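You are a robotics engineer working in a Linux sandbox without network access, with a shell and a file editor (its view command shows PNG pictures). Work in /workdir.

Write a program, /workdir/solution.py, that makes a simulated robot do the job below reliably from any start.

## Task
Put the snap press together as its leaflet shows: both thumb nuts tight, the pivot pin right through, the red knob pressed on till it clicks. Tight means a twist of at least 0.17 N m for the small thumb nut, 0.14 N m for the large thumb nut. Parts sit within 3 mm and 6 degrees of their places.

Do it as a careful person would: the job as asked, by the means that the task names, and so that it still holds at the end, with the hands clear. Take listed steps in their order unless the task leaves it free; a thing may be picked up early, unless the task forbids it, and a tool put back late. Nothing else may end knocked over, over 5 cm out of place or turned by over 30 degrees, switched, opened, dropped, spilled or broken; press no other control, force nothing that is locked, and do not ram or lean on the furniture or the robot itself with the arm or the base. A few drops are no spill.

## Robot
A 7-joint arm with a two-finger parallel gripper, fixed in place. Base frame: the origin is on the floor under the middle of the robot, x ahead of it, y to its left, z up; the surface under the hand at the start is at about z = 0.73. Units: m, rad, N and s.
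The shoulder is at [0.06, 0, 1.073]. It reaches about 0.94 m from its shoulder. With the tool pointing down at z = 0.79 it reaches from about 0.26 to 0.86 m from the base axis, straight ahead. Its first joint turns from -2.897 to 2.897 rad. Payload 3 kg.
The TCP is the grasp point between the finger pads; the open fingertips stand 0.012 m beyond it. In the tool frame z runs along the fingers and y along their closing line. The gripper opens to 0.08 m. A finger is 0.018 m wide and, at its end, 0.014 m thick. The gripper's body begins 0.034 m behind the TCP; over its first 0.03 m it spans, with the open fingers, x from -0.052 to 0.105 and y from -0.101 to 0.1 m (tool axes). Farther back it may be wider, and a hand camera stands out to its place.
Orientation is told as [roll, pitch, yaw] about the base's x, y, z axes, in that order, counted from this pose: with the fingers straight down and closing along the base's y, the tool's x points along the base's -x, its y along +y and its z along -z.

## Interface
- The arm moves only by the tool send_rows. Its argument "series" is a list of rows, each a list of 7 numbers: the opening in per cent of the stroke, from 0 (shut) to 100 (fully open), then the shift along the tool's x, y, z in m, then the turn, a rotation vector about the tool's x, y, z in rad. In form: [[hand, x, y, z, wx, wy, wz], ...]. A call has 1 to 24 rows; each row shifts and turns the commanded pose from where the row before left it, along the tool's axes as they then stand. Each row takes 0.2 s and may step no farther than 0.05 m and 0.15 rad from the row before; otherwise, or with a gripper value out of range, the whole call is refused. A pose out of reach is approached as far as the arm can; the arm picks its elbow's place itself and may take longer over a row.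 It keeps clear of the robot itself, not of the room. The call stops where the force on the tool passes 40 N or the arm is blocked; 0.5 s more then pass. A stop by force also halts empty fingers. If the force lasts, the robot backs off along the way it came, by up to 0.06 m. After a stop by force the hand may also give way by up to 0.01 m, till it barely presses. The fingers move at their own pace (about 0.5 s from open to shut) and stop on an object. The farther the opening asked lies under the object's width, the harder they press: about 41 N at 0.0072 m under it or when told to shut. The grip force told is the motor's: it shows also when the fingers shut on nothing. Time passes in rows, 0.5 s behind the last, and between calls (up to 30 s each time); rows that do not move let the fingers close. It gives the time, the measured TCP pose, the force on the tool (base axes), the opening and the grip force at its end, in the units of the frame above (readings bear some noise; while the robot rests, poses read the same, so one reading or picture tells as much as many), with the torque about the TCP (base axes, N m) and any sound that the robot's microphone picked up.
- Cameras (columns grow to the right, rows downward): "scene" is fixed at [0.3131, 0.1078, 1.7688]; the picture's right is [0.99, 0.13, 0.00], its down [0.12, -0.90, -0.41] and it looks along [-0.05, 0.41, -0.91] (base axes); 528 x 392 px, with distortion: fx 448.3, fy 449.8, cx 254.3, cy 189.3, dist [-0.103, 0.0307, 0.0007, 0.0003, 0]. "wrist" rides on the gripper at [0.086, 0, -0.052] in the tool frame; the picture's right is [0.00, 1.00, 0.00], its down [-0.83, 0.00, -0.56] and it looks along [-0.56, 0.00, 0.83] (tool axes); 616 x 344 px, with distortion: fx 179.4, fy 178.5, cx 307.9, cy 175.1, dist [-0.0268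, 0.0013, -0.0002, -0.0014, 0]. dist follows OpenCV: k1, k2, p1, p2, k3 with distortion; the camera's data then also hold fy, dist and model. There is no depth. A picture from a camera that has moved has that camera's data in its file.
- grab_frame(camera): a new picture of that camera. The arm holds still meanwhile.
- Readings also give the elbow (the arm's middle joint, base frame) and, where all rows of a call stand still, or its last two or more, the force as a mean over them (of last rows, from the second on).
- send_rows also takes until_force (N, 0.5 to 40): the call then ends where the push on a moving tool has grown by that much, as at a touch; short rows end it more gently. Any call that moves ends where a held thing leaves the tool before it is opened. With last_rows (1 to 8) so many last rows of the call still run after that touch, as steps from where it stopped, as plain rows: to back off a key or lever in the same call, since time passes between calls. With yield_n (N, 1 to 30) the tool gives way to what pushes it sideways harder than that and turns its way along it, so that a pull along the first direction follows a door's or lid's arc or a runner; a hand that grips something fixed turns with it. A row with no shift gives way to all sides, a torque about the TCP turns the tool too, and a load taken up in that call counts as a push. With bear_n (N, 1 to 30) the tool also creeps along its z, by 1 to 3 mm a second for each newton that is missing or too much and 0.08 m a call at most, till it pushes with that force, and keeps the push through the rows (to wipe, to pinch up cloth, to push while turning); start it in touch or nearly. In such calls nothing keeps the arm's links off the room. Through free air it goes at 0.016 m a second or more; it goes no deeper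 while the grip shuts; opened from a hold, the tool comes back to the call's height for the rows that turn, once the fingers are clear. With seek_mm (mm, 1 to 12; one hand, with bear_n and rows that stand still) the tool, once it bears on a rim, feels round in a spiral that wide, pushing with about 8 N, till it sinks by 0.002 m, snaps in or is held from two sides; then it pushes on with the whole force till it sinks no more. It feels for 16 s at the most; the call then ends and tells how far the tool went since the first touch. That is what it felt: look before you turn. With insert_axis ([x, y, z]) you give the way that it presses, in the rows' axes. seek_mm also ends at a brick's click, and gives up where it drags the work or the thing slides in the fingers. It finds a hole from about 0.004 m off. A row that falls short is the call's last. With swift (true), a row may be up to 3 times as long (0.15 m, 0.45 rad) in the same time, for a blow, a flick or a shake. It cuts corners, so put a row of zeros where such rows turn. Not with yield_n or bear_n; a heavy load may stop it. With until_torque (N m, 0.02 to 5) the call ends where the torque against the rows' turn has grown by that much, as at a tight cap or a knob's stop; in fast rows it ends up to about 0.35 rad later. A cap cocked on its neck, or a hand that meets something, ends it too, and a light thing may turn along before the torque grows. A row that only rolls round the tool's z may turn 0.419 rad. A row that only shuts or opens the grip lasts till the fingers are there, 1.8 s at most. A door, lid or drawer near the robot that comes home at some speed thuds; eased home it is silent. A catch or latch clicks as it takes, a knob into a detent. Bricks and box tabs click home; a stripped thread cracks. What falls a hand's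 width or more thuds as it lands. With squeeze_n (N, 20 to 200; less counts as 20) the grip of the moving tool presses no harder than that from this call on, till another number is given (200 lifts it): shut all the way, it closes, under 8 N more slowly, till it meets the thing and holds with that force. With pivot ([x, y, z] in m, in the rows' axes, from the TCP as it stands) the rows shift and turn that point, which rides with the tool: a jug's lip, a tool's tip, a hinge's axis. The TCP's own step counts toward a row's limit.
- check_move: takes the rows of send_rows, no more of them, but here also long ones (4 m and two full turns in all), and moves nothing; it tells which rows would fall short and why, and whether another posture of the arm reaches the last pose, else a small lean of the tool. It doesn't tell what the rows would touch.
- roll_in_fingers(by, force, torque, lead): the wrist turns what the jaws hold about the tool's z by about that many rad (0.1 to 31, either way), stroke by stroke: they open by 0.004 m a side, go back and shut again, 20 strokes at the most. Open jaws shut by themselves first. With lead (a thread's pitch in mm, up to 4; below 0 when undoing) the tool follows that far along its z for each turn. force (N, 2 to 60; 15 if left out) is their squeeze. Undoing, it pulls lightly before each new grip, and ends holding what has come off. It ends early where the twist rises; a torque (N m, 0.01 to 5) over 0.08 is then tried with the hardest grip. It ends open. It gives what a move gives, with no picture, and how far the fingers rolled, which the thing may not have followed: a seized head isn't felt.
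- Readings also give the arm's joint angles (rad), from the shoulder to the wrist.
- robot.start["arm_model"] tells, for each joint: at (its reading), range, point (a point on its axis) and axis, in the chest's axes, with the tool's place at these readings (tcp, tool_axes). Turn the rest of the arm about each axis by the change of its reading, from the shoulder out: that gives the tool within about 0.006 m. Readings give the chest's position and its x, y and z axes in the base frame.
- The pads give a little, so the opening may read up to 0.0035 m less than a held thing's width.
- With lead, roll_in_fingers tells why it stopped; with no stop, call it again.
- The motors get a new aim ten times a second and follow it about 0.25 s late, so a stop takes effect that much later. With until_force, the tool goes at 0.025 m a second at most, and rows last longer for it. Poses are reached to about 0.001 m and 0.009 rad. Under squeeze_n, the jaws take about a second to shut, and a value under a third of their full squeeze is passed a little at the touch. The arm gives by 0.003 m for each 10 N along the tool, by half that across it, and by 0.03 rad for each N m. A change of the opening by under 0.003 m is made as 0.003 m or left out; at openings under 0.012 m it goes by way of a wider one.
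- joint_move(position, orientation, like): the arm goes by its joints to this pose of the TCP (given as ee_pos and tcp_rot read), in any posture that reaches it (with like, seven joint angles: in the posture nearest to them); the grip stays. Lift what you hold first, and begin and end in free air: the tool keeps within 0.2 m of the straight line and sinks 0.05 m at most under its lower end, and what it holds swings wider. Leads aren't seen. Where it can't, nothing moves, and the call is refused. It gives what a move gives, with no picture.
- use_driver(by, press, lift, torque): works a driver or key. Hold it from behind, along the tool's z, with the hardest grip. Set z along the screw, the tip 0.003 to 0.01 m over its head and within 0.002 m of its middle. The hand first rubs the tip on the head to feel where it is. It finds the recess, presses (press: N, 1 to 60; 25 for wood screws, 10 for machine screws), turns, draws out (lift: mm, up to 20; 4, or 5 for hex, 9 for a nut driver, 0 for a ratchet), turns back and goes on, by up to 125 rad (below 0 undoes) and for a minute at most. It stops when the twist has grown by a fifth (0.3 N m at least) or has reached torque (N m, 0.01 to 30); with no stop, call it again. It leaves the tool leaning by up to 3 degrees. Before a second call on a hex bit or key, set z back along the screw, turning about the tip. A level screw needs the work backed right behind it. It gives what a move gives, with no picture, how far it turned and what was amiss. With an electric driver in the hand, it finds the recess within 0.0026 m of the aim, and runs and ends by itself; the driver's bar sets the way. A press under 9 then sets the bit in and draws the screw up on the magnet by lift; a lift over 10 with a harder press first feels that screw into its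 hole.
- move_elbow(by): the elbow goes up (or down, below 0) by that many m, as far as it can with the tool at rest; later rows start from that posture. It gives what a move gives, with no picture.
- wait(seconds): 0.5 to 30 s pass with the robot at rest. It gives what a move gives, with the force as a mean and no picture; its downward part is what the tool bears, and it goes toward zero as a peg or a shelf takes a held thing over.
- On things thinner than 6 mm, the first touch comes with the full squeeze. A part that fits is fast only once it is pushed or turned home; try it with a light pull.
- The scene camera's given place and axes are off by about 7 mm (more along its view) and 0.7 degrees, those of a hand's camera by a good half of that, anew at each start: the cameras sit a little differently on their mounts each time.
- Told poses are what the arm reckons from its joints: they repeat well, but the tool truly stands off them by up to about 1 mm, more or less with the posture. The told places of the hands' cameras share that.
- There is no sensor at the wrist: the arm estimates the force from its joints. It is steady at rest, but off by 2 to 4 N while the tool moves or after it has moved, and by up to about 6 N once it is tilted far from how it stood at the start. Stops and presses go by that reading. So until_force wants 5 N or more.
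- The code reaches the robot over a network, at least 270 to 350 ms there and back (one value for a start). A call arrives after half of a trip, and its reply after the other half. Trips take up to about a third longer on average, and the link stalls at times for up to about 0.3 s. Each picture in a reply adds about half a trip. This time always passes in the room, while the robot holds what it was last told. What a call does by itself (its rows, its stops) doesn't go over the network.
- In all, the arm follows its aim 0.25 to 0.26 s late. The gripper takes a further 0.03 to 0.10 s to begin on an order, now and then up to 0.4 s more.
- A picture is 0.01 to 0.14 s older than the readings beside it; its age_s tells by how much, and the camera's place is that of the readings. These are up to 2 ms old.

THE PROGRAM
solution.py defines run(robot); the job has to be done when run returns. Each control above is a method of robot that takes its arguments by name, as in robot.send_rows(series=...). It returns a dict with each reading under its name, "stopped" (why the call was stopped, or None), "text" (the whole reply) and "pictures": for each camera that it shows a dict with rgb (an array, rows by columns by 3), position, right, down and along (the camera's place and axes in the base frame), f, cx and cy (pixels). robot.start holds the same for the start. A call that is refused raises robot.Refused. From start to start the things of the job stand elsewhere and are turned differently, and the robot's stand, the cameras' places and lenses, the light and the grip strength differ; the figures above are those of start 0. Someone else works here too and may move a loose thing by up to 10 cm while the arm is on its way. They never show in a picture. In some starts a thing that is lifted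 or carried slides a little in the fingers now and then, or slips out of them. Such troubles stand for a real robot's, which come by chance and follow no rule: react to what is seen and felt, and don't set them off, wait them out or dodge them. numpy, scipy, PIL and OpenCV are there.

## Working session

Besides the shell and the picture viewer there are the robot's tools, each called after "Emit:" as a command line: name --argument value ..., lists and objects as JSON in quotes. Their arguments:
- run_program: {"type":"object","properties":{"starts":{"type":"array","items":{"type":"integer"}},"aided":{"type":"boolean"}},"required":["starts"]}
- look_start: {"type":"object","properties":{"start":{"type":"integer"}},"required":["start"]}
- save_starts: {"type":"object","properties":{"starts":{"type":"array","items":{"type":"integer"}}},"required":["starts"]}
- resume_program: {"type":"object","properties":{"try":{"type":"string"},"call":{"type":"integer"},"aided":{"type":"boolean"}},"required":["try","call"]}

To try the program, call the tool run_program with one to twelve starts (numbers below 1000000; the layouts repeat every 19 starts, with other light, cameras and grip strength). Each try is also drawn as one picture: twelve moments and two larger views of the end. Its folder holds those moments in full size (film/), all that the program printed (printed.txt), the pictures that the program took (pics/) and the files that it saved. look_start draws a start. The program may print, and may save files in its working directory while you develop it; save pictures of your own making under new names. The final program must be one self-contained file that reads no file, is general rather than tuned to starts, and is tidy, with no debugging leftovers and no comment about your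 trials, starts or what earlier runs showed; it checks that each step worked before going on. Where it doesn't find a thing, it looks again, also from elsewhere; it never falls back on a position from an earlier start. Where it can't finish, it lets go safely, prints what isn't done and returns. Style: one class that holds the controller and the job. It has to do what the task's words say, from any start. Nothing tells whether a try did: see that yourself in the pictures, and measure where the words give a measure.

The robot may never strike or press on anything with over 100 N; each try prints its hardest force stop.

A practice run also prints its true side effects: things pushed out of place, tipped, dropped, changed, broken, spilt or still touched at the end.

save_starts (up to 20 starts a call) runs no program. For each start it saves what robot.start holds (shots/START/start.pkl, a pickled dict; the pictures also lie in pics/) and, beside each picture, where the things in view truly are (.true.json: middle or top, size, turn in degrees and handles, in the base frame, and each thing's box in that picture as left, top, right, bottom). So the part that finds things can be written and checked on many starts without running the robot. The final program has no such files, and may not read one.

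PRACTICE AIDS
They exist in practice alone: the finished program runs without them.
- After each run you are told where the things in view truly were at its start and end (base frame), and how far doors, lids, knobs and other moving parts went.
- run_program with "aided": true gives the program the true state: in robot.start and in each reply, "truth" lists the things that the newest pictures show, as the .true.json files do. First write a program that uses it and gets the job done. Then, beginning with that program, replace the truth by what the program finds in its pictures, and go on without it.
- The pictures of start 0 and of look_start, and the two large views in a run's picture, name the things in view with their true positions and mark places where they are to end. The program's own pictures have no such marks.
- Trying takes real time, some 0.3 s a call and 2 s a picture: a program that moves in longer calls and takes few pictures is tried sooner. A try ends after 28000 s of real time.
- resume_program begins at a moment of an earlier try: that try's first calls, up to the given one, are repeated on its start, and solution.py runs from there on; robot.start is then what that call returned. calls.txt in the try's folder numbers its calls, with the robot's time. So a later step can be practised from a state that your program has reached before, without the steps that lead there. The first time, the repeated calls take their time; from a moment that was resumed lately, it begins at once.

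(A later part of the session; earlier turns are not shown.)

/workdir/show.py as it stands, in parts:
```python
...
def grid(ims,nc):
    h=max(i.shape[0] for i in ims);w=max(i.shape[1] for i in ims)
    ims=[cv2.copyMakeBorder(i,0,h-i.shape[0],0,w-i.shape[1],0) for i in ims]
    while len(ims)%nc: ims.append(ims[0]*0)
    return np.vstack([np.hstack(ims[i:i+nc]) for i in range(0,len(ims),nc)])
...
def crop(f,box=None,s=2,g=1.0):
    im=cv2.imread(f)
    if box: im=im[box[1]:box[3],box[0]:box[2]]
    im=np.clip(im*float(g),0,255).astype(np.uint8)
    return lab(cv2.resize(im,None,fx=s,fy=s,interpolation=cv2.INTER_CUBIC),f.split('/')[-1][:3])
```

```bash
cd /workdir && cat src/e_job.py
```

```text
# ---------------------------------------------------------------- the job

BENCH = 0.73
STROKE = 0.08
PARKING = 2.5
COLUMN_TOP = -0.072, 0, 0.08
SURVEY = ((0.22, -0.2, 0.22, 0, 0.2), (-0.04, -0.2, 0.22, 0, 0.2), (-0.3, -0.2, 0.22, 0, 0.2),
          (-0.06, 0, 0.17, -1.3, 0), (-0.04, 0, 0.17, 0, 0), (-0.06, 0, 0.17, 1.57, 0),
          (-0.3, -0.08, 0.24, 2.9, -0.4), (-0.04, -0.08, 0.24, 2.9, -0.4), (0.22, -0.08, 0.24, 2.8, -0.4))


class PressBuilder:
    """Finds the parts with the cameras and fits them one by one. A setback is a RuntimeError."""

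    def __init__(self, robot):
        self.robot = robot
        self.take_in(robot.start)
        self.shoulder = np.add(robot.start['chest position'], robot.start['arm_model']['point'][1])
        self.mount = invert(self.tool) @ make_view(robot.start['pictures']['wrist']).camera
        self.command, self.opening = self.tool, STROKE
        self.ground = BENCH
        self.things = {}
        self.fitted = [BASE.name]
        self.last_seen = {}
        self.clutter = np.zeros((0, 3))
        self.held, self.in_hand = None, None

    # ------------------------------------------------------------ what is where

    def place_of(self, part):
        return self.things[part.name][1]

    def note(self, part, frame):
        self.things[part.name] = part, frame

    def others(self, *parts):
        return [(other, frame) for other, frame in self.things.values() if all(other is not part for part in parts)]

    def seat_of(self, part):
        return (self.place_of(part.on) if part.on.name in self.fitted else self.seat_of(part.on)) @ part.seat

    def loose(self):
        return [part for part in LEAFLET_ORDER if part.name in self.things and part.name not in self.fitted]

    def obstacles(self, *without):
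        return np.vstack([self.clutter] + [apply(frame, part.skin) for part, frame in self.others(*without)])

    # ------------------------------------------------------------ moving

    def take_in(self, reply):
        self.tool = pose(reply['ee_pos'], Rotation.from_euler('xyz', reply['tcp_rot']).as_matrix() @ FINGERS_DOWN)
        self.width, self.force = reply['width'], np.array(reply['contact_force'])
        return reply

    def follow(self, poses, **options):
        """Takes the tool through the poses; tells why it stopped on the way, if it did."""
        for first in range(0, len(poses), 24):
            path = [self.command] + poses[first:first + 24]
            steps = [invert(before) @ after for before, after in zip(path, path[1:])]
            rows = [[100 * self.opening / STROKE, *step[:3, 3].tolist(), *turn_of(step).tolist()] for step in steps]
            stopped = self.take_in(self.robot.send_rows(series=rows, **options))['stopped']
            self.command = self.tool if stopped or 'bear_n' in options else path[-1]
            self.check_hold()
            if stopped:
                return stopped
        return None

    def check_hold(self):
        if self.held and self.width < self.held_width - 0.003:
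            part, self.held = self.held, None
            self.last_seen[part.name] = self.tool[:3, 3]
            raise RuntimeError(f'the {part.name} slipped out of the fingers')

    def set_fingers(self, opening):
        self.opening = min(opening, STROKE)
        self.follow([self.command] * 3)

    def glide(self, target):
        """Goes straight to the target through free air."""
        stopped = self.follow(between(self.command, target, 0.015))
        if stopped:
            raise RuntimeError(f'the way is blocked: {stopped}')

    def safe_height(self, poses):
        """The height of the tool at which the hand and its load clear everything near these poses."""
        poses = np.array(poses)
        clouds = hand_clouds(poses, max(self.width, self.opening))
        if self.held:
            load = apply(self.in_hand, thinned(self.held.skin, 0.006))
            clouds = np.hstack([clouds, [apply(tool, load) for tool in poses]])
        return (poses[:, 2, 3] - headroom(clouds, self.obstacles(), self.ground, (0.006, 0.015))[1]).max() + 0.02

    def travel(self, target):
        """Goes up, across and down to the target."""
        here = self.command
        height = max(self.safe_height([here] + between(here, target, 0.015, 0.1)), here[2, 3], target[2, 3])
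        corners = [here] + [shifted(end, UP * (height - end[2, 3])) for end in (here, target)] + [target]
        path = []
        for start, end, step in zip(corners, corners[1:], (0.025, 0.045, 0.03)):
            path += between(start, end, step) + [end]
        stopped = self.follow(path)
        if stopped:
            raise RuntimeError(f'the way is blocked: {stopped}')

    def advance(self, target, step, force):
        """Goes straight to the target till something is touched; gives the distance that is left."""
        way = unit(target[:3, 3] - self.command[:3, 3])
        self.follow(between(self.command, target, step), until_force=force)
        return (target[:3, 3] - self.tool[:3, 3]) @ way

    def rise(self, by):
        self.follow(between(self.command, shifted(self.command, by * UP), 0.015))

    # ------------------------------------------------------------ looking

    def look(self):
        """A picture from the hand at rest; the reading also corrects the reckoned command."""
        self.take_in(self.robot.wait(seconds=0.5))
        self.check_hold()
        miss = invert(self.command) @ self.tool
        self.command = self.command @ pose(miss[:3, 3] / 2, turn_of(miss) / 2)
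        view = make_view(self.robot.grab_frame(camera='wrist')['pictures']['wrist'])
        view.tool, view.camera, view.blockers = self.tool, self.tool @ self.mount, hand_shapes(self.tool, self.width)
        return view

    def look_from(self, tool):
        self.travel(shifted(tool, UP * max(0, self.safe_height([tool]) - tool[2, 3])))
        return self.look()

    def look_over(self, press, stands=SURVEY):
        heading = turn_of(press)[2] + np.pi / 2
        return [self.look_from(tool_pose(apply(press, (x, y, z)), heading + turn, -lean * press[:3, 0]))
                for x, y, z, turn, lean in stands]

    def find_base(self):
        """The rough pose of the base, from the scene camera or else from the hand's camera."""
        scene = make_view(self.robot.grab_frame(camera='scene')['pictures']['scene'])
        merit, frame = search([scene], BASE, [], [(np.array([0.4, 0, BENCH]), 0.85)])
        for bearing in (0, 0.5, 1, -0.5, -1):
            if merit < LIKELY:
                ahead = flat(0, 0, BENCH, bearing)
                view = self.look_from(tool_pose(apply(ahead, (0.48, 0, 0.3)), bearing, -0.2 * ahead[:3, 1]))
                merit, frame = search([view], BASE, [], [(apply(ahead, (0.65, 0, 0)), 0.3)])
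        if merit < LIKELY:
            raise RuntimeError('the base of the press is not in sight')
        return frame

    def feel_height(self, press):
        """Touches the top of the column with the fingertips; gives how much higher it is than it looked."""
        touch = tool_pose(apply(press, COLUMN_TOP) + FINGERTIP * UP, turn_of(press)[2] + np.pi)
        self.opening = 0.012
        self.travel(shifted(touch, 0.006 * UP))
        left = self.advance(shifted(touch, -0.008 * UP), 0.0007, 6)
        self.opening = STROKE
        self.rise(0.05)
        return left - 0.008 if left > 0.002 else 0.0

    def survey(self):
        """Measures the base and the camera's mount together, then finds all the rest."""
        guess = self.find_base()
        views = self.look_over(guess)
        merit, guess = search(views, BASE, [], [(np.append(apply(guess, BASE.middle)[:2], BENCH), 0.08)])
        if merit < LIKELY:
            raise RuntimeError('the base of the press is not where it seemed to be')
        guess = flat(*guess[:3, 3], turn_of(guess)[2])
        guess = shifted(guess, UP * self.feel_height(guess))

        def place(values):
            return guess @ pose(values[:3], values[3:6]), [view.tool @ self.mount @ pose(values[6:9], values[9:]) for view in views]

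        values, _ = fit_edges(views, BASE, place, [0.005, 0.005, 1e-5, 0.003, 0.003, 0.03] + [0.004] * 3 + [0.01] * 3,
                                    reaches=(6, 5, 4, 3, 2, 1.5, 1.5))
        press = place(values)[0]
        self.mount, self.ground = self.mount @ pose(values[6:9], values[9:]), press[2, 3] - 0.0005
        self.note(BASE, press)
        self.note(LEAFLET, fit_pose(views, LEAFLET, press, (0.02, 0.02, 1e-5, 1e-5, 1e-5, 0.05), self.others(), (12, 8, 5, 3, 2))[0])
        for part in SEARCH_ORDER:
            self.spot(part, views, apply(press, (-0.05, -0.05, 0)), 0.46)
        self.clutter = strange_things(views, self.others(), np.append(apply(press, (-0.05, -0.05, 0))[:2], self.ground))
        known = np.vstack([apply(frame, part.skin[::5]) for part, frame in self.others()])
        self.clutter = self.clutter[cKDTree(known[:, :2]).query(self.clutter[:, :2])[0] > 0.02]

    def spot(self, part, views, centre, span):
        """Searches the views for the part round the centre, and notes it if it is there."""
        centre = np.append(centre[:2], self.ground)
        areas = [(centre, span), (apply(self.place_of(BASE), (-0.05, 0.015, 0.014)), 0.1)]
        if part is PIN:
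            areas.insert(1, (centre + 0.02 * UP, span))
        merit, frame = search(views, part, self.others(part), areas)
        if merit < LIKELY:
            return False
        self.note(part, frame)
        if part is PIN and frame[2, 3] > self.ground + 0.025:
            self.note(STAND, flat(*frame[:2, 3], self.ground, np.arctan2(-frame[0, 2], frame[1, 2])))
        return True

    def track(self, part, views):
        """Corrects the pose of a loose part from close by."""
        frame, known = self.place_of(part), self.others(part)
        frame, support = fit_pose(views, part, frame, SEATED if frame[2, 2] > 0.998 else LOOSE, known, (4, 3, 2, 1.5, 1.5))
        colour = colour_fit(views[-1:], [clues(views[-1], part, known)], part, frame)
        if support + colour < 0.6:
            self.last_seen[part.name] = self.things.pop(part.name)[1][:3, 3]
            raise RuntimeError(f'the {part.name} is not where it was')
        self.note(part, frame)
        return frame

    # ------------------------------------------------------------ handling

    def station(self, part, frame, obstacles):
        return station(part, frame, obstacles, self.ground, self.shoulder)

    def plan(self, part, *without):
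        """The best way to take the part straight to its seat."""
        obstacles = self.obstacles(part, *without)
        return carry(part, *(self.station(part, frame, obstacles) for frame in (self.place_of(part), self.seat_of(part))))

    def free_spots(self, obstacles):
        """Bare places on the bench in front of the press, well within reach; the roomiest come first."""
        spots = apply(self.place_of(BASE), box(np.arange(-0.34, 0.3, 0.02), np.arange(-0.32, -0.13, 0.02), [0]))
        spots[:, 2] = self.ground
        room = cKDTree(thinned(obstacles * [1, 1, 0], 0.005)).query(spots * [1, 1, 0])[0]
        return spots[np.argsort(0.3 * abs(length((spots - self.shoulder)[:, :2]) - 0.56) - np.minimum(room, 0.13))]

    def parking(self, part):
        """The best way to set the part down elsewhere; its cost includes the way on from there."""
        obstacles, seat = self.obstacles(part), self.seat_of(part)
        start, end = (self.station(part, frame, obstacles) for frame in (self.place_of(part), seat))
        spot, routes = self.free_spots(obstacles)[0], []
        for rest in part.rests[:3]:
            for yaw in np.arange(0, 2 * np.pi, 7 if part.round and abs(rest[2, 2]) > 0.99 else np.pi / 6):
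                stop = self.station(part, resting(part, rest, spot, yaw), obstacles)
                routes.append(carry(part, start, stop))
                routes[-1].cost += min(carry(part, stop, end).cost, 14 - 4 * rest[2] @ seat[2])
        return min(routes, key=lambda route: route.cost)

    def pick(self, part, route):
        self.opening = route.width + GAP
        self.travel(shifted(self.place_of(part) @ route.hold, 0.04 * UP))
        views = [self.look()]
        grasp = self.track(part, views) @ route.hold
        self.glide(shifted(grasp, 0.025 * UP))
        if self.advance(grasp, 0.004, 7) > 0.002:
            raise RuntimeError(f'something is in the way of the fingers at the {part.name}')
        views.append(self.look())
        grasp = self.track(part, views) @ route.hold
        if length(grasp[:3, 3] - self.tool[:3, 3]) > 0.001:
            self.glide(grasp)
        off_centre = (invert(self.tool) @ grasp)[:3, 3] * [1, 0, 1]
        self.set_fingers(0)
        if abs(self.width - route.width) > 0.004:
            raise RuntimeError(f'the {part.name} is not gripped as meant')
        self.held, self.held_width, self.in_hand = part, self.width, pose(off_centre) @ invert(route.hold)
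        del self.things[part.name]
        self.rise(0.03)

    def measure_hold(self, view):
        frame, support = fit_pose([view], self.held, self.tool @ self.in_hand, (0.0003, 0.0005, 0.002, 0.003, 0.02, 0.003),
                                  self.others(), (4, 3, 2, 1.5, 1.5), self.tool[:3, :3])
        self.in_hand = invert(self.tool) @ frame

    def aim(self, part, spin):
        """Measures the held part and its seat in one picture; gives the pose of the tool with the part home."""
        view = self.look()
        self.measure_hold(view)
        frame = self.place_of(part.on)
        near = close_up(part.on, frame, self.seat_of(part)[:3, 3], 0.07)
        frame, support = fit_pose([view], near, frame, (0.0015, 0.0015, 0.0005, 0.001, 0.001, 0.003),
                                  self.others(part.on) + [(part, self.tool @ self.in_hand)])
        return frame @ part.seat @ spin @ invert(self.in_hand)

    def insert(self, part, route):
        """Brings the held part to its seat, feeling for the way in where it catches."""
        seat = self.seat_of(part)
        spin, out = invert(seat) @ route.goal, seat[:3, 2] * (-1 if part.entry < 0 else 1)
        entry, slack = abs(part.entry), 0.008 if part.name in THREADS or part is KNOB else 0.0015
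        self.travel(shifted(route.goal @ invert(self.in_hand), out * (entry + 0.025)))
        for _ in range(3):
            self.glide(shifted(self.aim(part, spin), out * (entry + 0.006)))
            home = self.aim(part, spin)
            self.glide(shifted(home, out * (entry + 0.003)))
            left = self.advance(shifted(home, -0.003 * out), 0.002, 8) - 0.003
            if left > slack:
                self.follow([self.command] * 3, bear_n=12, seek_mm=3, insert_axis=(-out @ self.tool[:3, :3]).tolist())
                left = self.advance(shifted(self.command, -out * ((self.tool - home)[:3, 3] @ out + 0.003)), 0.002, 10) - 0.003
            if left < slack:
                return
            self.follow(between(self.command, shifted(self.command, out * (entry + 0.02 - left)), 0.005))
        raise RuntimeError(f'the {part.name} does not go home')

    def let_go(self):
        part, self.held = self.held, None
        self.note(part, self.tool @ self.in_hand)
        self.set_fingers(self.held_width + GAP)
        self.rise(0.035)

    def set_down(self, goal):
        """Sets the held part down on the bench, by touch."""
        self.travel(shifted(goal @ invert(self.in_hand), 0.02 * UP))
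        self.measure_hold(self.look())
        self.glide(shifted(goal @ invert(self.in_hand), 0.005 * UP))
        self.advance(shifted(self.command, -0.01 * UP), 0.001, 6)
        self.let_go()

    def park(self, part):
        route = self.parking(part)
        if route.cost >= OUT_OF_REACH:
            raise RuntimeError(f'the hand cannot get at the {part.name}')
        self.pick(part, route)
        self.set_down(route.goal)

    # ------------------------------------------------------------ the steps

    def make_room(self, part):
        """Sets the part aside if it is on the press, or if the parts before it would shut it in."""
        frame, obstacles = self.place_of(part), self.obstacles(part)
        before = [apply(self.seat_of(other), other.skin) for other in LEAFLET_ORDER[:LEAFLET_ORDER.index(part)]]
        now, later = ((part.costs + self.station(part, frame, np.vstack([obstacles, *more])).costs).min() for more in ([], before))
        x, y, _ = apply(invert(self.place_of(BASE)) @ frame, part.middle)
        if later > now + PARKING or (abs(x + 0.05) < 0.1 and abs(y - 0.015) < 0.065):
            self.park(part)

    def prepare(self, part):
        """The way to the seat, after moving whatever hinders it much: a neighbour, or the part's own lie."""
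        for _ in range(4):
            route = self.plan(part)
            if route.cost < PARKING + 1:
                return route
            ends = np.array([self.place_of(part)[:3, 3], self.seat_of(part)[:3, 3]])
            options = [(self.parking(part).cost, part)]
            options += [(self.plan(part, other).cost + 0.5, other) for other in self.loose()
                        if other is not part and length(ends - self.place_of(other)[:3, 3]).min() < 0.13 + other.radius]
            cost, other = min(options, key=lambda option: option[0])
            if route.cost < min(cost + PARKING, OUT_OF_REACH):
                return route
            self.park(other)
        raise RuntimeError(f'there is no way to bring the {part.name} to its seat')

    def fit(self, part):
        route = self.prepare(part)
        self.pick(part, route)
        self.insert(part, route)
        if part is KNOB:
            self.press_on()
        self.let_go()
        self.note(part, fit_pose([self.look()], part, self.place_of(part), (0.002, 0.002, 0.001, 0.02, 0.02, 0.02), self.others(part))[0])
        self.fitted.append(part.name)

    def press_on(self):
        self.advance(shifted(self.command, -0.02 * UP), 0.001, 30)

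    def tighten(self, nut):
        pitch, twist = THREADS[nut.name]
        seat = self.place_of(BASE) @ (nut.seat if nut.on is BASE else nut.on.seat @ nut.seat)
        proud, obstacles = 0.006, self.obstacles(nut)
        self.opening = nut.widths[0] + 0.013
        for number in range(70):
            top = np.append(self.place_of(nut)[:2, 3], seat[2, 3] + 0.018 + proud)
            start, sweep = widest_stroke(top, self.opening, obstacles, self.ground)
            self.glide(start) if number else self.travel(start)
            reply = self.take_in(self.robot.roll_in_fingers(by=sweep, force=15, torque=1.4 * twist, lead=pitch))
            self.command = self.tool
            proud = max(0, proud - reply['fingers rolled'] / (2 * np.pi) * pitch * MM)
            if reply['stopped'] or reply['fingers rolled'] < sweep - 0.1:
                break
        self.note(nut, fit_pose([self.look()], nut, np.array(seat), (0.001, 0.001, 0.003, 0.002, 0.002, 0.02), self.others(nut))[0])
        self.rise(0.03)
```

```bash
cd /workdir && cat mk.py tail.py x1.py lg.py tl.py t8.py dev.py show.py; ls runs
```

```text
import sys,glob
# mk.py experiment.py [state.pkl]   |   mk.py final
s=''.join(open(f).read() for f in sorted(glob.glob('/workdir/src/*.py')))
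if sys.argv[1]!='final':
    s+=open('/workdir/tail.py').read()+'BLOB = %r\n'%(open(sys.argv[2],'rb').read() if len(sys.argv)>2 else None)+open(sys.argv[1]).read()
open('/workdir/solution.py','w').write(s);compile(s,'s','exec')


# ================================================================ development only
import os, pickle, time, functools
np.set_printoptions(precision=2, suppress=True, linewidth=170)
LOG = open('log.txt', 'w'); TILES = []; ME = [None]; NCALL = [0]
ALL = {p.name: p for p in (BASE, LEAFLET, STAND, *LEAFLET_ORDER)}
def log(*a): print(*a, file=LOG, flush=True)
def fmt(M): return f'{(M[:3,3]*1000).round(2)}{np.degrees(turn_of(M)).round(1)}'
def inp(M):
    me = ME[0]
    return fmt(invert(me.place_of(BASE)) @ M) if me and 'base' in me.things else fmt(M)
def tile(view, items, text, size=300):
    px = np.vstack([project(view, apply(F, S.edges[:, :3])) for S, F in items[:1]])
    if not len(px): return
    lo = np.maximum(px.min(0) - 14, 0).astype(int); hi = np.minimum(px.max(0) + 14, view.image.shape[1::-1]).astype(int)
    im = np.clip(view.image[lo[1]:hi[1], lo[0]:hi[0], ::-1] * 1.3, 0, 255).astype(np.uint8)
    if im.size == 0: return
    k = size / max(im.shape[:2]); im = cv2.resize(im, None, fx=k, fy=k, interpolation=cv2.INTER_CUBIC)
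    for p in outline(view, *items[0], items[1:])[1]:
        q = (p - lo + .5) * k - .5; cv2.circle(im, (int(q[0] * 8), int(q[1] * 8)), 5, (255, 0, 255), -1, cv2.LINE_AA, 3)
    out = np.zeros((size, size, 3), np.uint8); out[:min(size, im.shape[0]), :min(size, im.shape[1])] = im[:size, :size]
    cv2.putText(out, text, (2, 12), 0, 0.42, (0, 255, 255), 1); os.makedirs('tiles', exist_ok=True)
    TILES.append(0); cv2.imwrite(f'tile_{NCALL[0]:04d}_{len(TILES):03d}.jpg', out)
_fit_pose, _search, _colour_fit, _fit_edges = fit_pose, search, colour_fit, fit_edges; QUIET = [0]
def fit_pose(views, part, frame, spreads, known=(), *a, **k):
    F, s = _fit_pose(views, part, frame, spreads, known, *a, **k)
    if not QUIET[0]:
        T = ME[0].tool[:3, :3]; d = (apply(F, part.middle) - apply(frame, part.middle)) @ T * 1000
        r = np.degrees(turn_of(F @ invert(frame)) @ T)
        log(f'    fit {part.name} s={s:.2f} d(tool)={d} r={r.round(1)} -> {inp(F)}')
        tile(views[-1], [(part, F), *known], f'{NCALL[0]} {part.name} {s:.2f}')
    return F, s
def fit_edges(views, part, place, spreads, *a, **k):
    v, s = _fit_edges(views, part, place, spreads, *a, **k)
    if len(spreads) > 6: log(f'    bundle {s:.2f}', (v * 1000).round(1))
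    return v, s
def colour_fit(*a):
    c = _colour_fit(*a)
    if not QUIET[0]: log(f'    colour {c:.2f}')
    return c
def search(views, part, known, areas):
    QUIET[0] += 1; t = time.process_time(); m, F = _search(views, part, known, areas); QUIET[0] -= 1
    log(f'    search {part.name} {m:.2f} {inp(F) if F is not None else None} {time.process_time()-t:.1f}s'); return m, F
class Spy:
    def __init__(s, robot): s.robot = robot; s.start = robot.start; s.Refused = robot.Refused
    def __getattr__(s, name):
        def call(**k):
            NCALL[0] += 1
            try: r = getattr(s.robot, name)(**k)
            except Exception as e: log('  REFUSED', name, str(e)[:300]); raise
            if name == 'grab_frame':
                return r
            o = {a: b for a, b in k.items() if a != 'series'}
            if 'ee_pos' in r and name != 'wait':
                T = pose(r['ee_pos'], Rotation.from_euler('xyz', r['tcp_rot']).as_matrix() @ FINGERS_DOWN)
                me = ME[0]; P = invert(me.place_of(BASE)) if me and 'base' in me.things else np.eye(4)
                odd = [l for l in r['text'].split('\n') if l.split(':')[0] not in ('mean force',"joints allow a turn about the tool's z of",'time_s','ee_pos','tcp_rot','contact_force','torque','width','finger_force','joint angles','elbow','chest position','chest axes')]
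                log(f"  #{NCALL[0]} t{r['time_s']:.0f} {name if name != 'send_rows' else len(k['series'])} {o or ''} p={apply(P, T[:3,3])*1000} F={(P[:3,:3] @ r['contact_force']).round(1)} Tz={r['torque'][2]:.2f} w={r['width']*1000:.1f} {(r['stopped'] or '').split('; the commanded pose now')[0].replace('the force on the tool changed by as much as was asked','TOUCH')} {' '.join(l for l in odd if l != r['stopped'] and l != 'stopped: %s' % r['stopped'])[:400]}")
            return r
        return call
def state(me):
    d = {k: v for k, v in vars(me).items() if k != 'robot'}
    d['things'] = {n: f for n, (p, f) in me.things.items()}; d['held'] = me.held and me.held.name
    return d
def save(me, label):
    pickle.dump((NCALL[0], state(me)), open(f'state_{NCALL[0]:04d}.pkl', 'wb')); log(f'== {label} state {NCALL[0]}')
def restore(me, blob):
    NCALL[0], d = pickle.loads(blob); vars(me).update(d)
    me.things = {n: (ALL[n], f) for n, f in d['things'].items()}; me.held = d['held'] and ALL[d['held']]
def wrap(name):
    f = getattr(PressBuilder, name)
    @functools.wraps(f)
    def g(me, *a, **k):
        t = time.process_time(); label = name + ' ' + ' '.join(getattr(x, 'name', '') for x in a)
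        if name in SAVED: save(me, label)
        try: r = f(me, *a, **k)
        except RuntimeError as e: log(' !!', label, e); raise
        if hasattr(r, 'hold'):
            l = np.degrees(length(tool_angles(r.goal @ r.hold)[0])); h = np.degrees(tool_angles(invert(me.place_of(BASE)) @ r.goal @ r.hold)[1]) - 90
            log(f' {label}: cost {r.cost:.2f} w{r.width*1000:.0f} hold {r.hold[:3,3]*1000} goal {inp(r.goal)} lean {l:.0f} heading {h:.0f} ({time.process_time()-t:.1f}s)')
        return r
    setattr(PressBuilder, name, g)
SAVED = 'tighten', 'fit', 'find', 'press_on'
for _n in SAVED + ('plan', 'parking', 'park'):
    if hasattr(PressBuilder, _n): wrap(_n)
def begin(robot):
    me = ME[0] = PressBuilder.__new__(PressBuilder)
    if BLOB: me.robot = Spy(robot); restore(me, BLOB); ('ee_pos' in robot.start) and me.take_in(robot.start); vars(me).setdefault('command', me.tool)
    else: me.__init__(Spy(robot))
    return me
def run(robot):
    me = begin(robot)
    me.survey()
    for part in me.loose(): me.make_room(part)
    for part in LEAFLET_ORDER:
        me.fit(part)
        if part.name in THREADS: me.tighten(part)
    save(me, 'end')
import sys,re
# lg.py run from to [regex]
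d=sys.argv[1];a,b=int(sys.argv[2]),int(sys.argv[3]);pat=sys.argv[4] if len(sys.argv)>4 else '.'
n=0
for l in open(f'/workdir/runs/{d}/log.txt'):
    m=re.match(r'  #(\d+)',l)
    if m: n=int(m.group(1))
    if a<=n<=b and re.search(pat,l):
        l=re.sub(r'\s+',' ',l.strip()).replace('[ ','[').replace(' ]',']').replace("'",'').replace('. ',' ').replace('.]',']').replace('roll_in_fingers','ROLL').replace('until_force','uf')
        l=re.sub(r'(\d\.\d\d)\d+',r'\1',l)
        print(l[:330])
import sys,glob,cv2,numpy as np
from show import grid
# tl.py run_dir from to [cols]
d=sys.argv[1];a,b=int(sys.argv[2]),int(sys.argv[3])
fs=[f for f in sorted(glob.glob(d+'/tile_*.jpg')) if a<=int(f.split('_')[-2])<=b]
cv2.imwrite('/workdir/v/a.png',grid([cv2.imread(f) for f in fs],int(sys.argv[4]) if len(sys.argv)>4 else 5));print(len(fs))
exec(open('dev.py').read())
np.set_printoptions(precision=0)
class R: pass
for s in map(int,sys.argv[1:]):
    F,views,kn,C=pickle.load(open(f'fit{s}.pkl','rb'));A={p.name:p for p in (BASE,LEAFLET,*LEAFLET_ORDER)}
    me=PressBuilder.__new__(PressBuilder);me.things={n:(A[n],f) for n,f in kn};me.fitted=['base'];me.ground=F[2,3]-.0005;me.shoulder=np.array([.06,0,1.073])
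    fr=me.place_of(PIN);me.note(STAND, flat(*fr[:2, 3], me.ground, np.arctan2(-fr[0, 2], fr[1, 2])))
    known = np.vstack([apply(frame, part.skin[::5]) for part, frame in me.others()]);me.clutter = C@F[:3,:3].T+F[:3,3]
    me.clutter = me.clutter[cKDTree(known[:, :2]).query(me.clutter[:, :2])[0] > 0.02]
    def show(tag,p,r):
        a=me.place_of(p)@r.hold;b=r.goal@r.hold
        return f'{tag}{p.name.split()[-1]} {r.cost:.1f} w{r.width*1e3:.0f} z{r.hold[2,3]*1e3:.0f} l{np.degrees(length(tool_angles(a)[0])):.0f}/{np.degrees(length(tool_angles(b)[0])):.0f} h{(np.degrees(tool_angles(invert(F)@b)[1])+90)%360-180:.0f}'
    def park(p):
        r=me.parking(p);print('  ',show('PARK ',p,r),apply(invert(F),r.goal[:3,3])*1000,r.goal[2,2].round(1));me.note(p,r.goal)
        if r.cost>=50: raise RuntimeError('stuck')
    me.park=park;t=time.time();out=[]
    for p in me.loose(): me.make_room(p)
    for p in LEAFLET_ORDER:
        r=me.prepare(p);out.append(show('',p,r));me.note(p,r.goal);me.fitted.append(p.name)
        if p.name in THREADS: out.append(str([round(widest_stroke(r.goal[:3,3]+UP*(.018+h),p.widths[0]+.013,me.obstacles(p),me.ground)[1],2) for h in (.006,.003,.0015,0)]))
    print(s,' | '.join(out),'%.0fs'%(time.time()-t))
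import os
os.environ['OMP_NUM_THREADS']=os.environ['OPENBLAS_NUM_THREADS']='1'
import sys,glob,json,pickle,time
for f in sorted(glob.glob('/workdir/src/*.py')): exec(compile(open(f).read(),f,'exec'))
from show import grid,lab
from geo import camjson
np.set_printoptions(precision=2,suppress=True,linewidth=170)
NAMES={'holder':'die holder','die':'lower die','guide':'hem guide','small':'small thumb nut','head':'press head','large':'large thumb nut','spring':'return spring','ram':'press ram','lever':'press lever','pin':'pivot pin','knob':'palm knob'}
def truth(s): return {t['name']:t for t in json.load(open(f'/workdir/shots/{s%19}/pics/000_scene.true.json'))['things']}
def draw(view,items,scale=3,box=None,pad=25,gain=1.0,size=None):
    if box is None:
        px=np.vstack([project(view,apply(F,np.vstack(S.corners))) for S,F in items[:1]])
        box=(*np.maximum(px.min(0)-pad,0).astype(int),*np.minimum(px.max(0)+pad,view.image.shape[1::-1]).astype(int))
    im=np.clip(view.image[box[1]:box[3],box[0]:box[2],::-1]*gain,0,255).astype(np.uint8)
    if im.size==0: return np.zeros((10,10,3),np.uint8)
    if size: scale=size/max(im.shape[:2])
    im=cv2.resize(im,None,fx=scale,fy=scale,interpolation=cv2.INTER_CUBIC)
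    for S,F in items:
        for p in outline(view,S,F,[it for it in items if it[1] is not F])[1]:
            q=(p-box[:2]+.5)*scale-.5
            cv2.circle(im,(int(q[0]*8),int(q[1]*8)),6,(255,0,255),-1,cv2.LINE_AA,3)
    return im

PARTS=dict(head=HEAD,guide=GUIDE,large=LARGE_NUT,knob=KNOB,lever=LEVER,holder=HOLDER,pin=PIN,small=SMALL_NUT,die=DIE,ram=RAM,spring=SPRING)
def load_survey(s,run='008'):
    T,out=pickle.load(open(f'/workdir/runs/{run}_start{s}/survey.pkl','rb'))
    views=[make_view(p) for p,_,_ in out];M=invert(out[0][1])@views[0].camera
    for v,(p,tool,w) in zip(views,out): v.blockers=hand_shapes(tool,w);v.tool=tool
    def place(x): return T@pose(x[:3],x[3:6]),[v.tool@M@pose(x[6:9],x[9:]) for v in views]
    x,sup=fit_edges(views,BASE,place,[.02,.02,.01,.003,.003,.1]+[.004]*3+[.01]*3,reaches=(14,10,8,6,4,3,2,1.5,1.5))
    return place(x)[0],views
import sys,glob,cv2,numpy as np
def grid(ims,nc):
    h=max(i.shape[0] for i in ims);w=max(i.shape[1] for i in ims)
    ims=[cv2.copyMakeBorder(i,0,h-i.shape[0],0,w-i.shape[1],0) for i in ims]
    while len(ims)%nc: ims.append(ims[0]*0)
    return np.vstack([np.hstack(ims[i:i+nc]) for i in range(0,len(ims),nc)])
def lab(im,t):
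    im=np.ascontiguousarray(im); cv2.putText(im,str(t),(4,16),0,0.55,(0,255,255),2); return im
def crop(f,box=None,s=2,g=1.0):
    im=cv2.imread(f)
    if box: im=im[box[1]:box[3],box[0]:box[2]]
    im=np.clip(im*float(g),0,255).astype(np.uint8)
    return lab(cv2.resize(im,None,fx=s,fy=s,interpolation=cv2.INTER_CUBIC),f.split('/')[-1][:3])
002_start1
003_start9
004_start9
005_start9
006_start9
007_start0
007_start1
007_start2
007_start3
007_start4
007_start5
007_start6
007_start7
007_start8
007_start9
008_start0
008_start13
008_start17
008_start3
008_start4
008_start9
009_start1
009_start12
010_start1
011_start12
012_start12
012_start5
013_start5
014_start5
```

View /workdir/start0/pics/000_scene.png

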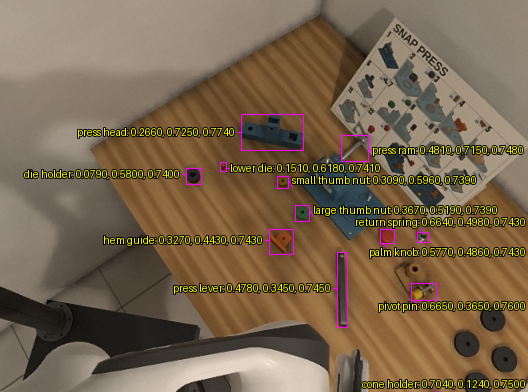

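```bash
cd /workdir && cat x3.py; ls runs/012_start5 | grep -v tile_; ls runs/012_start5/film; cat runs/012_start5/printed.txt | tail -20; python3 lg.py 012_start5 255 330
```

```text
def run(robot):
    me = begin(robot)
    R = me.robot
    P = me.place_of(BASE); h = turn_of(P)[2] + np.pi / 2
    me.opening = 0.038
    def yaw(): return [t['yaw'] for t in robot.grab_frame(camera='wrist')['truth'] if t['name'] == 'small thumb nut']
    def rows(hand, *rolls, **o):
        r = robot.send_rows(series=[[hand, 0, 0, 0, 0, 0, a] for a in rolls], **o); me.take_in(r)
        return f"{r['torque'][2]:.2f}/{r['width']*1000:.1f}/{r['finger_force']:.0f}/{np.degrees(tool_angles(me.tool)[1] - h):.0f}" + (' ' + r['text'] if 'crack' in r['text'] else '')
    for depth, hand, sq in ((8, 47, 200), (8, 0, 200), (8, 0, 20), (6, 0, 200), (4.5, 0, 200), (9.5, 0, 200)):
        start = tool_pose(apply(P, (0, .056, .044 + .012 - depth * MM)), h + 0.2)
        me.travel(shifted(start, 0.02 * UP)); me.look(); me.glide(start)
        out = [rows(hand, 0, 0, 0, 0, 0, squeeze_n=sq)] + [rows(hand, 0.05) for _ in range(8)] + [rows(47, 0, 0, 0)]
        me.command = me.tool
        log('T', depth, hand, sq, *out, yaw())
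calls.txt
film
film.png
log.txt
pics
printed.txt
solution.py
state_0031.pkl
state_0054.pkl
state_0076.pkl
state_0099.pkl
state_0120.pkl
state_0263.pkl
state_0286.pkl
state_0307.pkl
tiles
00_0s.png
01_30s.png
02_98s.png
03_150s.png
04_212s.png
05_312s.png
06_516s.png
07_722s.png
08_899s.png
09_1066s.png
10_1316s.png
11_1506s.png
Traceback (most recent call last):
  File "solution.py", line 1141, in run
    if part.name in THREADS: me.tighten(part)
                             ~~~~~~~~~~^^^^^^
  File "solution.py", line 1119, in g
    try: r = f(me, *a, **k)
             ~^^^^^^^^^^^^^
  File "solution.py", line 1035, in tighten
    self.glide(start) if number else self.travel(start)
    ~~~~~~~~~~^^^^^^^
  File "solution.py", line 757, in glide
    raise RuntimeError(f'the way is blocked: {stopped}')
RuntimeError: the way is blocked: stopped in row 5: the force on the tool passed its limit at 54 N (the readings are from after the stop); the commanded pose is now the measured one
#255 t1212 19 p=[0.39 57.36 54.16] F=[-1.7 1.5 -0.3] Tz=-0.01 w=37.7
#256 t1221 ROLL {by: 2.6, force: 15, torque: 0.23, lead: 1.0} p=[-0.01 56.66 53.66] F=[0.9 1.8 0.2] Tz=-0.13 w=37.7 fingers rolled: 2.60 strokes: 2
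#257 t1226 19 p=[0.29 56.36 53.96] F=[1 2 0.2] Tz=-0.04 w=37.7
#258 t1236 ROLL {by: 2.6, force: 15, torque: 0.23, lead: 1.0} p=[0.09 55.65 53.26] F=[-0.2 1.6 -0.9] Tz=-0.08 w=37.7 fingers rolled: 2.60 strokes: 2
#259 t1241 19 p=[-0.21 58.26 54.06] F=[-0.4 2.3 -0.9] Tz=-0.14 w=37.7
#260 t1250 ROLL {by: 2.6, force: 15, torque: 0.23, lead: 1.0} p=[0.19 55.56 53.56] F=[-0.5 1.1 -1.3] Tz=-0.10 w=37.7 fingers rolled: 2.60 strokes: 2
fit small thumb nut s=0.80 d(tool)=[-0.31 0.03 -0.27] r=[0 0 -0] -> [0.12 56.29 26.27][-0 -0 -0]
#263 t1254 3 p=[0.27 55.43 83.26] F=[0.6 1.9 -1.6] Tz=-0.20 w=37.7
== fit press head state 263
plan press head: cost 0.34 w36 hold [-62.29 0 86.31] goal [0 0 80][0 -0 0] lean 10 heading 90 (0.1s)
#264 t1258 19 p=[-119.49 -279.62 125.23] F=[-1 1.6 -0.4] Tz=-0.16 w=45.9
fit press head s=0.85 d(tool)=[0.19 0.19 0.08] r=[0.1 -0 -0.1] -> [-62.5 -304.19 -0.18][0 -0 -23.1]
colour 0.88
#267 t1262 1 p=[-119.78 -279.66 110.43] F=[-1 2.1 -0.6] Tz=-0.23 w=45.9
#268 t1264 7 {uf: 7} p=[-120.16 -280.02 85.53] F=[0.4 1.8 0.2] Tz=-0.02 w=45.9
fit press head s=0.79 d(tool)=[-0.53 0.29 -0.46] r=[0 0.3 0.2] -> [-63.03 -304.4 0.47][0 -0.3 -23.2]
colour 0.86
#271 t1267 1 p=[-120.06 -280.22 86.43] F=[-0.4 1.5 0.6] Tz=-0.08 w=45.9
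#272 t1269 3 p=[-119.96 -279.92 86.33] F=[-1 2.1 0.6] Tz=-0.04 w=35.9
#273 t1270 3 p=[-120.38 -280.44 115.63] F=[0.1 2 -6] Tz=-0.21 w=35.9
#274 t1274 16 p=[-61.44 -0.57 237.07] F=[1.1 1.2 -5.3] Tz=-0.11 w=35.9
fit press head s=0.75 d(tool)=[0.26 0.3 0.45] r=[0.2 0.7 0.1] -> [0.74 -0.87 151.11][0.2 -0.6 -0.2]
fit base s=0.00 d(tool)=[0 0 0] r=[0 0 0] -> [0 0 0][0 0 0]
#277 t1277 2 p=[-61.43 0.59 218.47] F=[0.2 1.2 -4.3] Tz=-0.14 w=35.9
fit press head s=0.79 d(tool)=[0.08 -0.06 -0.04] r=[0.2 0 0] -> [-0.05 1.13 132.02][0.5 -0 0.4]
fit base s=0.00 d(tool)=[0 0 0] r=[0 0 0] -> [0 0 0][0 0 0]
#280 t1280 1 p=[-61.43 0.88 215.76] F=[-0.7 1.8 -4.7] Tz=-0.16 w=35.9
#281 t1286 24 {uf: 8} p=[-60.8 0.47 169.87] F=[-1.3 1.1 -6.8] Tz=-0.08 w=35.9
#282 t1288 3 {uf: 8} p=[-61 0.36 166.87] F=[-1.3 1.7 -3.1] Tz=-0.05 w=35.9 stopped in row 3: TOUCH
#283 t1289 3 p=[-61 0.36 166.87] F=[-1.1 2.7 -0.3] Tz=-0.08 w=45.9
#284 t1291 3 p=[-60.82 0.25 201.87] F=[0 2 -0.5] Tz=-0.26 w=45.9
fit press head s=0.83 d(tool)=[-1.29 0.25 0.25] r=[0.1 -0.1 -0.1] -> [-0.93 -0.35 79.68][0.1 0.1 -0]
== fit large thumb nut state 286
plan large thumb nut: cost 0.62 w34 hold [1.8 0 20.73] goal [-115.86 -0.36 107.94][0.2 -0.1 150] lean 10 heading 60 (0.6s)
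#287 t1299 22 p=[59.19 -179.25 60.48] F=[-1.1 3.4 0.3] Tz=-0.01 w=42.9
fit large thumb nut s=0.86 d(tool)=[-0.57 -0.16 -0.12] r=[-0 -0 -0] -> [59.03 -180.52 -0.15][-0.1 0.1 90]
colour 0.89
#290 t1302 2 p=[59.3 -178.49 45.68] F=[-0.4 0.6 0.1] Tz=-0.09 w=42.9
#291 t1304 7 {uf: 7} p=[59.71 -178.65 21.28] F=[0.1 2.7 0.5] Tz=-0.09 w=42.9
fit large thumb nut s=0.80 d(tool)=[-0.01 -0.05 -0.31] r=[-0 -0 -0] -> [59.07 -180.45 0.15][-0.1 0.1 90]
colour 0.93
#294 t1308 3 p=[59.61 -178.75 21.18] F=[0.1 2.6 0.5] Tz=-0.10 w=32.6
#295 t1310 3 p=[58.4 -178.47 51.18] F=[-0.6 3.1 -1.9] Tz=-0.16 w=32.6
#296 t1315 21 p=[-117 0.8 172.33] F=[0.6 1.4 -0.2] Tz=-0.04 w=32.6
fit large thumb nut s=0.76 d(tool)=[-0.09 0.37 -0.21] r=[0 -0.4 0] -> [-115.91 -0.29 151.29][0.6 -0.4 150]
fit press head s=0.87 d(tool)=[0.3 -0.3 -0.18] r=[-0 -0 0] -> [-0.55 -0.27 79.89][0.1 0.1 -0.1]
#299 t1318 2 p=[-116.79 0.85 152.83] F=[-0.6 3 -1.1] Tz=-0.15 w=32.6
fit large thumb nut s=0.77 d(tool)=[-0.14 0.06 0.04] r=[0 0 0] -> [-115.65 -0.35 131.94][0.1 -0.1 150]
fit press head s=0.82 d(tool)=[-0.56 -0.2 -0.22] r=[-0 0 0] -> [-1.34 0.11 79.79][0.1 0.1 -0]
#302 t1321 1 p=[-117.09 1.04 149.43] F=[0.4 2.5 -0.5] Tz=-0.13 w=32.6
#303 t1324 12 {uf: 8} p=[-117.18 1.11 136.73] F=[0.5 1.4 -0] Tz=0.03 w=32.6 stopped in row 9: TOUCH
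#304 t1325 3 p=[-117.18 1.11 136.73] F=[0.4 1.6 -0.3] Tz=0.04 w=42.5
#305 t1327 3 p=[-116.8 0.59 171.83] F=[1.1 0.2 -0.3] Tz=-0.18 w=42.5
fit large thumb nut s=0.88 d(tool)=[0.19 0.02 0.27] r=[0.1 -0.4 0] -> [-115.99 -0.08 115.4][0.6 -0.3 149.9]
== tighten large thumb nut state 307
#308 t1333 19 p=[-116.28 0.31 137.63] F=[0.2 1.8 -0] Tz=-0.05 w=46.6
#309 t1341 ROLL {by: np.float64(1.6), force: 15, torque: 0.19, lead: 1.25} p=[-115.28 0.51 137.23] F=[-0.7 1.8 -0.8] Tz=-0.10 w=51.4 fingers rolled: 1.60 strokes: 2
#310 t1344 12 p=[-116.28 -0.39 136.44] F=[0.2 1.6 -1.3] Tz=-0.09 w=46.2
#311 t1352 ROLL {by: np.float64(1.6), force: 15, torque: 0.19, lead: 1.25} p=[-115.88 0.11 137.03] F=[-1.3 2.4 -0.1] Tz=-0.14 w=51.1 fingers rolled: 1.60 strokes: 2
#312 t1355 12 p=[-115.38 0.4 135.43] F=[-0.2 1.5 -0.8] Tz=-0.10 w=46.2
#313 t1363 ROLL {by: np.float64(1.6), force: 15, torque: 0.19, lead: 1.25} p=[-115.38 0 135.44] F=[-1.1 1.4 0.2] Tz=-0.12 w=51.1 fingers rolled: 1.60 strokes: 2
#314 t1366 12 p=[-115.18 -0.2 136.04] F=[-0.3 2.4 -0.1] Tz=-0.01 w=47.0
#315 t1374 ROLL {by: np.float64(1.6), force: 15, torque: 0.19, lead: 1.25} p=[-114.88 -0.19 136.84] F=[-0.6 3.2 0.5] Tz=-0.02 w=51.1 fingers rolled: 1.60 strokes: 2
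#316 t1378 12 p=[-116.18 -0.09 137.54] F=[-1.1 3.3 -0.1] Tz=-0.19 w=47.0
#317 t1385 ROLL {by: np.float64(1.6), force: 15, torque: 0.19, lead: 1.25} p=[-115.78 0.21 138.03] F=[1.1 2.5 -0] Tz=-0.05 w=50.7 fingers rolled: 1.60 strokes: 2
#318 t1388 12 p=[-116.08 0.31 136.83] F=[0.2 2.4 -1.5] Tz=-0.09 w=46.6
#319 t1396 ROLL {by: np.float64(1.6), force: 15, torque: 0.19, lead: 1.25} p=[-115.18 0.11 136.54] F=[-0.9 0.9 -0.1] Tz=-0.10 w=50.3 fingers rolled: 1.60 strokes: 2
#320 t1399 12 p=[-116.38 -0.19 136.24] F=[0.9 1.5 -0] Tz=-0.20 w=46.6
#321 t1406 ROLL {by: np.float64(1.6), force: 15, torque: 0.19, lead: 1.25} p=[-115.58 0.61 136.93] F=[-0.5 2.4 -0.4] Tz=-0.12 w=50.3 fingers rolled: 1.60 strokes: 2
#322 t1410 12 p=[-115.88 -0.59 136.64] F=[-0.4 0.3 -0.1] Tz=-0.06 w=46.6
#323 t1417 ROLL {by: np.float64(1.6), force: 15, torque: 0.19, lead: 1.25} p=[-115.58 0.6 136.03] F=[-0.4 2.2 -0.4] Tz=-0.02 w=50.3 fingers rolled: 1.60 strokes: 2
#324 t1420 12 p=[-116.28 -0.4 135.94] F=[-0.7 0.8 -1] Tz=-0.14 w=46.6
#325 t1428 ROLL {by: np.float64(1.6), force: 15, torque: 0.19, lead: 1.25} p=[-115.68 0.3 135.63] F=[-1.5 0.7 -0.5] Tz=-0.05 w=50.3 fingers rolled: 1.60 strokes: 2
#326 t1431 12 p=[-115.98 0.21 136.23] F=[0.4 2.2 -1.3] Tz=-0.16 w=46.6
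#327 t1439 ROLL {by: np.float64(1.6), force: 15, torque: 0.19, lead: 1.25} p=[-115.38 0.1 135.64] F=[-0.1 2 0.2] Tz=-0.12 w=50.3 fingers rolled: 1.60 strokes: 2
#328 t1442 12 p=[-115.38 0.21 138.24] F=[0.3 1.4 -0.6] Tz=-0.14 w=46.6
#329 t1450 ROLL {by: np.float64(1.6), force: 15, torque: 0.19, lead: 1.25} p=[-114.98 0.01 138.04] F=[-0.8 2.5 0.4] Tz=-0.05 w=50.3 fingers rolled: 1.60 strokes: 2
#330 t1453 12 p=[-116.38 0.41 136.73] F=[0.7 3.3 -0.1] Tz=-0.15 w=46.2
```

```bash
cd /workdir && cat x2.py; grep -E '^T|roll' runs/013_start5/log.txt | cut -c1-260 | head -40; grep -E '^T' runs/014_start5/log.txt; python3 lg.py 012_start12 90 200 'roll' | tail -5; python3 lg.py 012_start12 190 400 'roll|!!' | tail -30
```

```text
def run(robot):
    me = begin(robot)
    me.survey()
    P = me.place_of(BASE); h = turn_of(P)[2] + np.pi
    G = tool_pose(apply(P, (0, 0, .07)), h)
    me.travel(G)
    C = [G.copy()]
    def rows(*rs, **o):
        r = me.take_in(robot.send_rows(series=[[100, *map(float, x)] for x in rs], **o))
        for x in rs: C[0] = C[0] @ pose(x[:3], x[3:])
        e = invert(C[0]) @ me.tool
        return f'{(e[:3,3]*1000).round(1)}{(turn_of(e)*1000).round(0)}'
    def eye():
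        v = me.look(); near = close_up(BASE, P, apply(P, (0, 0, .014)), .07)
        F, s = _fit_pose([v], near, P, (.0015, .0015, .0005, .001, .001, .003), me.others(BASE))
        e = invert(C[0]) @ me.tool
        return f' | rest {(e[:3,3]*1000).round(1)} base {((apply(F,(0,0,.014))-apply(P,(0,0,.014))) @ G[:3,:3]*1000).round(2)}'
    Z = np.zeros(6)
    log('zero', [rows(Z) for _ in range(3)], eye())
    for ax in range(3):
        for sg in (1, -1):
            d = Z.copy(); d[ax] = sg * .0003
            log('steps', ax, sg, *[rows(d, Z).split('][')[0] + ']' for _ in range(7)], eye())
    for ax in range(3):
        for sg in (1, -1):
            for n, size in ((1, .01), (5, .002)):
                d = Z.copy(); d[ax] = sg * .01; rows(-d, Z); d[ax] = sg * size
                log('come', ax, sg, n, rows(*[d] * n, Z), eye())
    for amp in (.002, .001):
        for k in range(2):
            d = Z.copy(); d[:3] = [(.005, -.005, .005), (-.005, .005, -.005)][k]; rows(d, Z); rows(-d, Z)
            w = [np.r_[np.array([1, 1, 1]) * amp * (-.6) ** i, 0, 0, 0] for i in range(5)] + [Z]
            log('dither', amp, rows(*np.diff([Z] + w, axis=0), Z), eye())
  #268 t1272 roll_in_fingers {'by': 0.4, 'force': 15, 'torque': 0.24, 'lead': 1.0} p=[ 0.19 55.54 47.76] F=[-0.2  1.2  0.3] Tz=-0.12 w=37.7 the twist at the wrist rose to the torque asked for fingers rolled: 0.14 strokes: 2
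  #270 t1280 roll_in_fingers {'by': 0.4, 'force': 15, 'torque': 0.24, 'lead': 1.0} p=[ 0.09 55.94 47.56] F=[-0.2  2.3 -0.4] Tz=-0.07 w=38.5  fingers rolled: 0.401 strokes: 1
  #272 t1293 roll_in_fingers {'by': 0.4, 'force': 30, 'torque': 0.24, 'lead': 1.0} p=[ 0.19 56.34 48.26] F=[-0.2  2.   1.3] Tz=-0.06 w=37.7 the twist at the wrist rose to the torque asked for fingers rolled: 0.14 strokes: 2
  #274 t1308 roll_in_fingers {'by': 0.4, 'force': 30, 'torque': 0.24, 'lead': 1.0} p=[ 0.49 55.74 47.76] F=[-0.8  0.9 -1.1] Tz=-0.10 w=38.5  fingers rolled: 0.401 strokes: 2
  #276 t1316 roll_in_fingers {'by': 0.4, 'force': 30, 'torque': 0.35, 'lead': 1.0} p=[-0.21 56.54 47.86] F=[ 0.1  1.2 -0. ] Tz=-0.06 w=38.5  fingers rolled: 0.401 strokes: 1
  #278 t1324 roll_in_fingers {'by': 0.4, 'force': 30, 'torque': 0.5, 'lead': 1.0} p=[ 0.09 55.64 48.06] F=[-0.1  2.   1. ] Tz=-0.06 w=38.5  fingers rolled: 0.401 strokes: 1
  #280 t1331 roll_in_fingers {'by': 0.4, 'force': 40, 'torque': 0.7, 'lead': 1.0} p=[ 0.39 56.34 48.26] F=[-1.   1.6  0.3] Tz=-0.16 w=38.5  fingers rolled: 0.401 strokes: 1
  #282 t1338 roll_in_fingers {'by': 0.4, 'force': 40, 'torque': 1.0, 'lead': 1.0} p=[ 0.09 55.64 47.76] F=[ 0.4  1.1 -1. ] Tz=-0.16 w=38.5  fingers rolled: 0.401 strokes: 1
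  #284 t1345 roll_in_fingers {'by': 0.4, 'force': 40, 'torque': 1.5, 'lead': 1.0} p=[ 0.29 56.44 47.76] F=[0.1 2.1 0.6] Tz=-0.22 w=38.5  fingers rolled: 0.401 strokes: 1
  #286 t1353 roll_in_fingers {'by': 0.4, 'force': 15, 'torque': 0.24, 'lead': 1.0} p=[ 0.19 56.04 48.16] F=[-0.1  1.  -1.5] Tz=-0.16 w=38.5  fingers rolled: 0.401 strokes: 1
T 8 47 200 -0.09/37.7/0/11 -0.09/37.7/0/9 -0.05/37.7/0/6 -0.03/37.7/0/3 0.05/37.7/0/-0 -0.03/37.7/0/-3 -0.06/37.7/0/-6 -0.14/37.7/0/-8 -0.14/37.7/0/-11 -0.12/37.7/0/-11 [-11.0]
T 8 0 200 -0.17/24.1/25/11 -0.04/24.1/25/9 0.12/23.7/25/6 0.13/23.7/25/3 0.30/24.1/25/0 0.12/24.1/25/-2 0.10/24.1/25/-5 0.14/24.4/25/-8 0.17/24.4/24/-11 -0.01/37.4/0/-12 [-11.0]
T 8 0 20 -0.20/24.4/18/11 -0.04/24.1/18/9 -0.14/24.1/18/6 0.01/24.1/18/3 0.18/24.1/18/1 0.01/24.1/18/-3 0.05/24.4/19/-5 0.04/24.4/19/-8 -0.01/24.4/19/-11 -0.08/37.4/0/-11 [-11.0]
T 6 0 200 -0.04/24.1/25/11 -0.04/23.7/25/9 -0.09/23.7/25/6 0.01/23.7/25/3 0.14/23.7/25/0 0.16/23.7/25/-3 0.18/24.1/24/-6 0.03/24.1/25/-9 -0.01/24.1/26/-11 -0.07/38.1/0/-12 [-12.0]
T 4.5 0 200 -0.24/23.7/25/11 -0.02/23.7/25/9 0.00/23.7/25/6 0.07/23.7/25/3 0.11/23.7/25/0 0.21/23.7/25/-2 0.08/23.7/25/-5 0.07/24.1/25/-8 0.02/24.1/25/-11 -0.09/38.1/0/-11 [-12.0]
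T 9.5 0 200 -0.22/24.1/25/11 -0.08/24.1/25/8 -0.26/23.7/25/5 0.11/23.7/25/3 0.21/23.7/24/0 0.22/24.1/24/-3 0.13/24.1/25/-6 0.20/24.4/25/-8 0.05/24.4/25/-11 -0.07/37.4/0/-12 [-12.0]
#156 t416 ROLL {by: 2.6, force: 15, torque: 0.23, lead: 1.0} p=[-0.42 54.04 52.07] F=[-2 0.7 -1.1] Tz=-0.10 w=37.7 fingers rolled: 2.60 strokes: 2
#158 t429 ROLL {by: 2.6, force: 15, torque: 0.23, lead: 1.0} p=[0.07 55.64 51.97] F=[-3.4 -0 0.5] Tz=-0.01 w=37.7 fingers rolled: 2.60 strokes: 2
#160 t443 ROLL {by: 2.6, force: 15, torque: 0.23, lead: 1.0} p=[-0.13 55.34 52.37] F=[-1.3 -0.9 -2.6] Tz=-0.11 w=37.7 fingers rolled: 2.60 strokes: 2
#162 t467 ROLL {by: 2.6, force: 15, torque: 0.23, lead: 1.0} p=[0.37 56.24 51.97] F=[-4.7 0.9 -0.9] Tz=-0.20 w=37.7 fingers rolled: 2.60 strokes: 4
#164 t489 ROLL {by: 2.6, force: 15, torque: 0.23, lead: 1.0} p=[0.57 55.54 51.87] F=[-4.4 -0.9 -1] Tz=-0.16 w=37.7 the twist at the wrist rose to the torque asked for fingers rolled: 0.85 strokes: 2
!! fit large thumb nut the large thumb nut does not go home
```

```bash
cd /workdir && ls runs/012_start5/pics | grep png | tail -12; ls v | head -50; python3 - <<'E'
import cv2,glob
from show import *
fs=sorted(glob.glob('runs/012_start5/pics/*wrist.png'))
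ims=[crop(f,None,1.3,1.2) for f in fs[-11:-5]]
cv2.imwrite('v/a.png',grid(ims,2))
E
```

```text
147_wrist.png
317_wrist.png
321_wrist.png
325_wrist.png
331_wrist.png
334_wrist.png
341_wrist.png
344_wrist.png
348_wrist.png
353_wrist.png
357_wrist.png
363_wrist.png
a.png
b.png
c.png
h0.png
h13.png
h17.png
h3.png
h4.png
h9.png
l1.png
l2.png
m0.png
m18.png
m9.png
```

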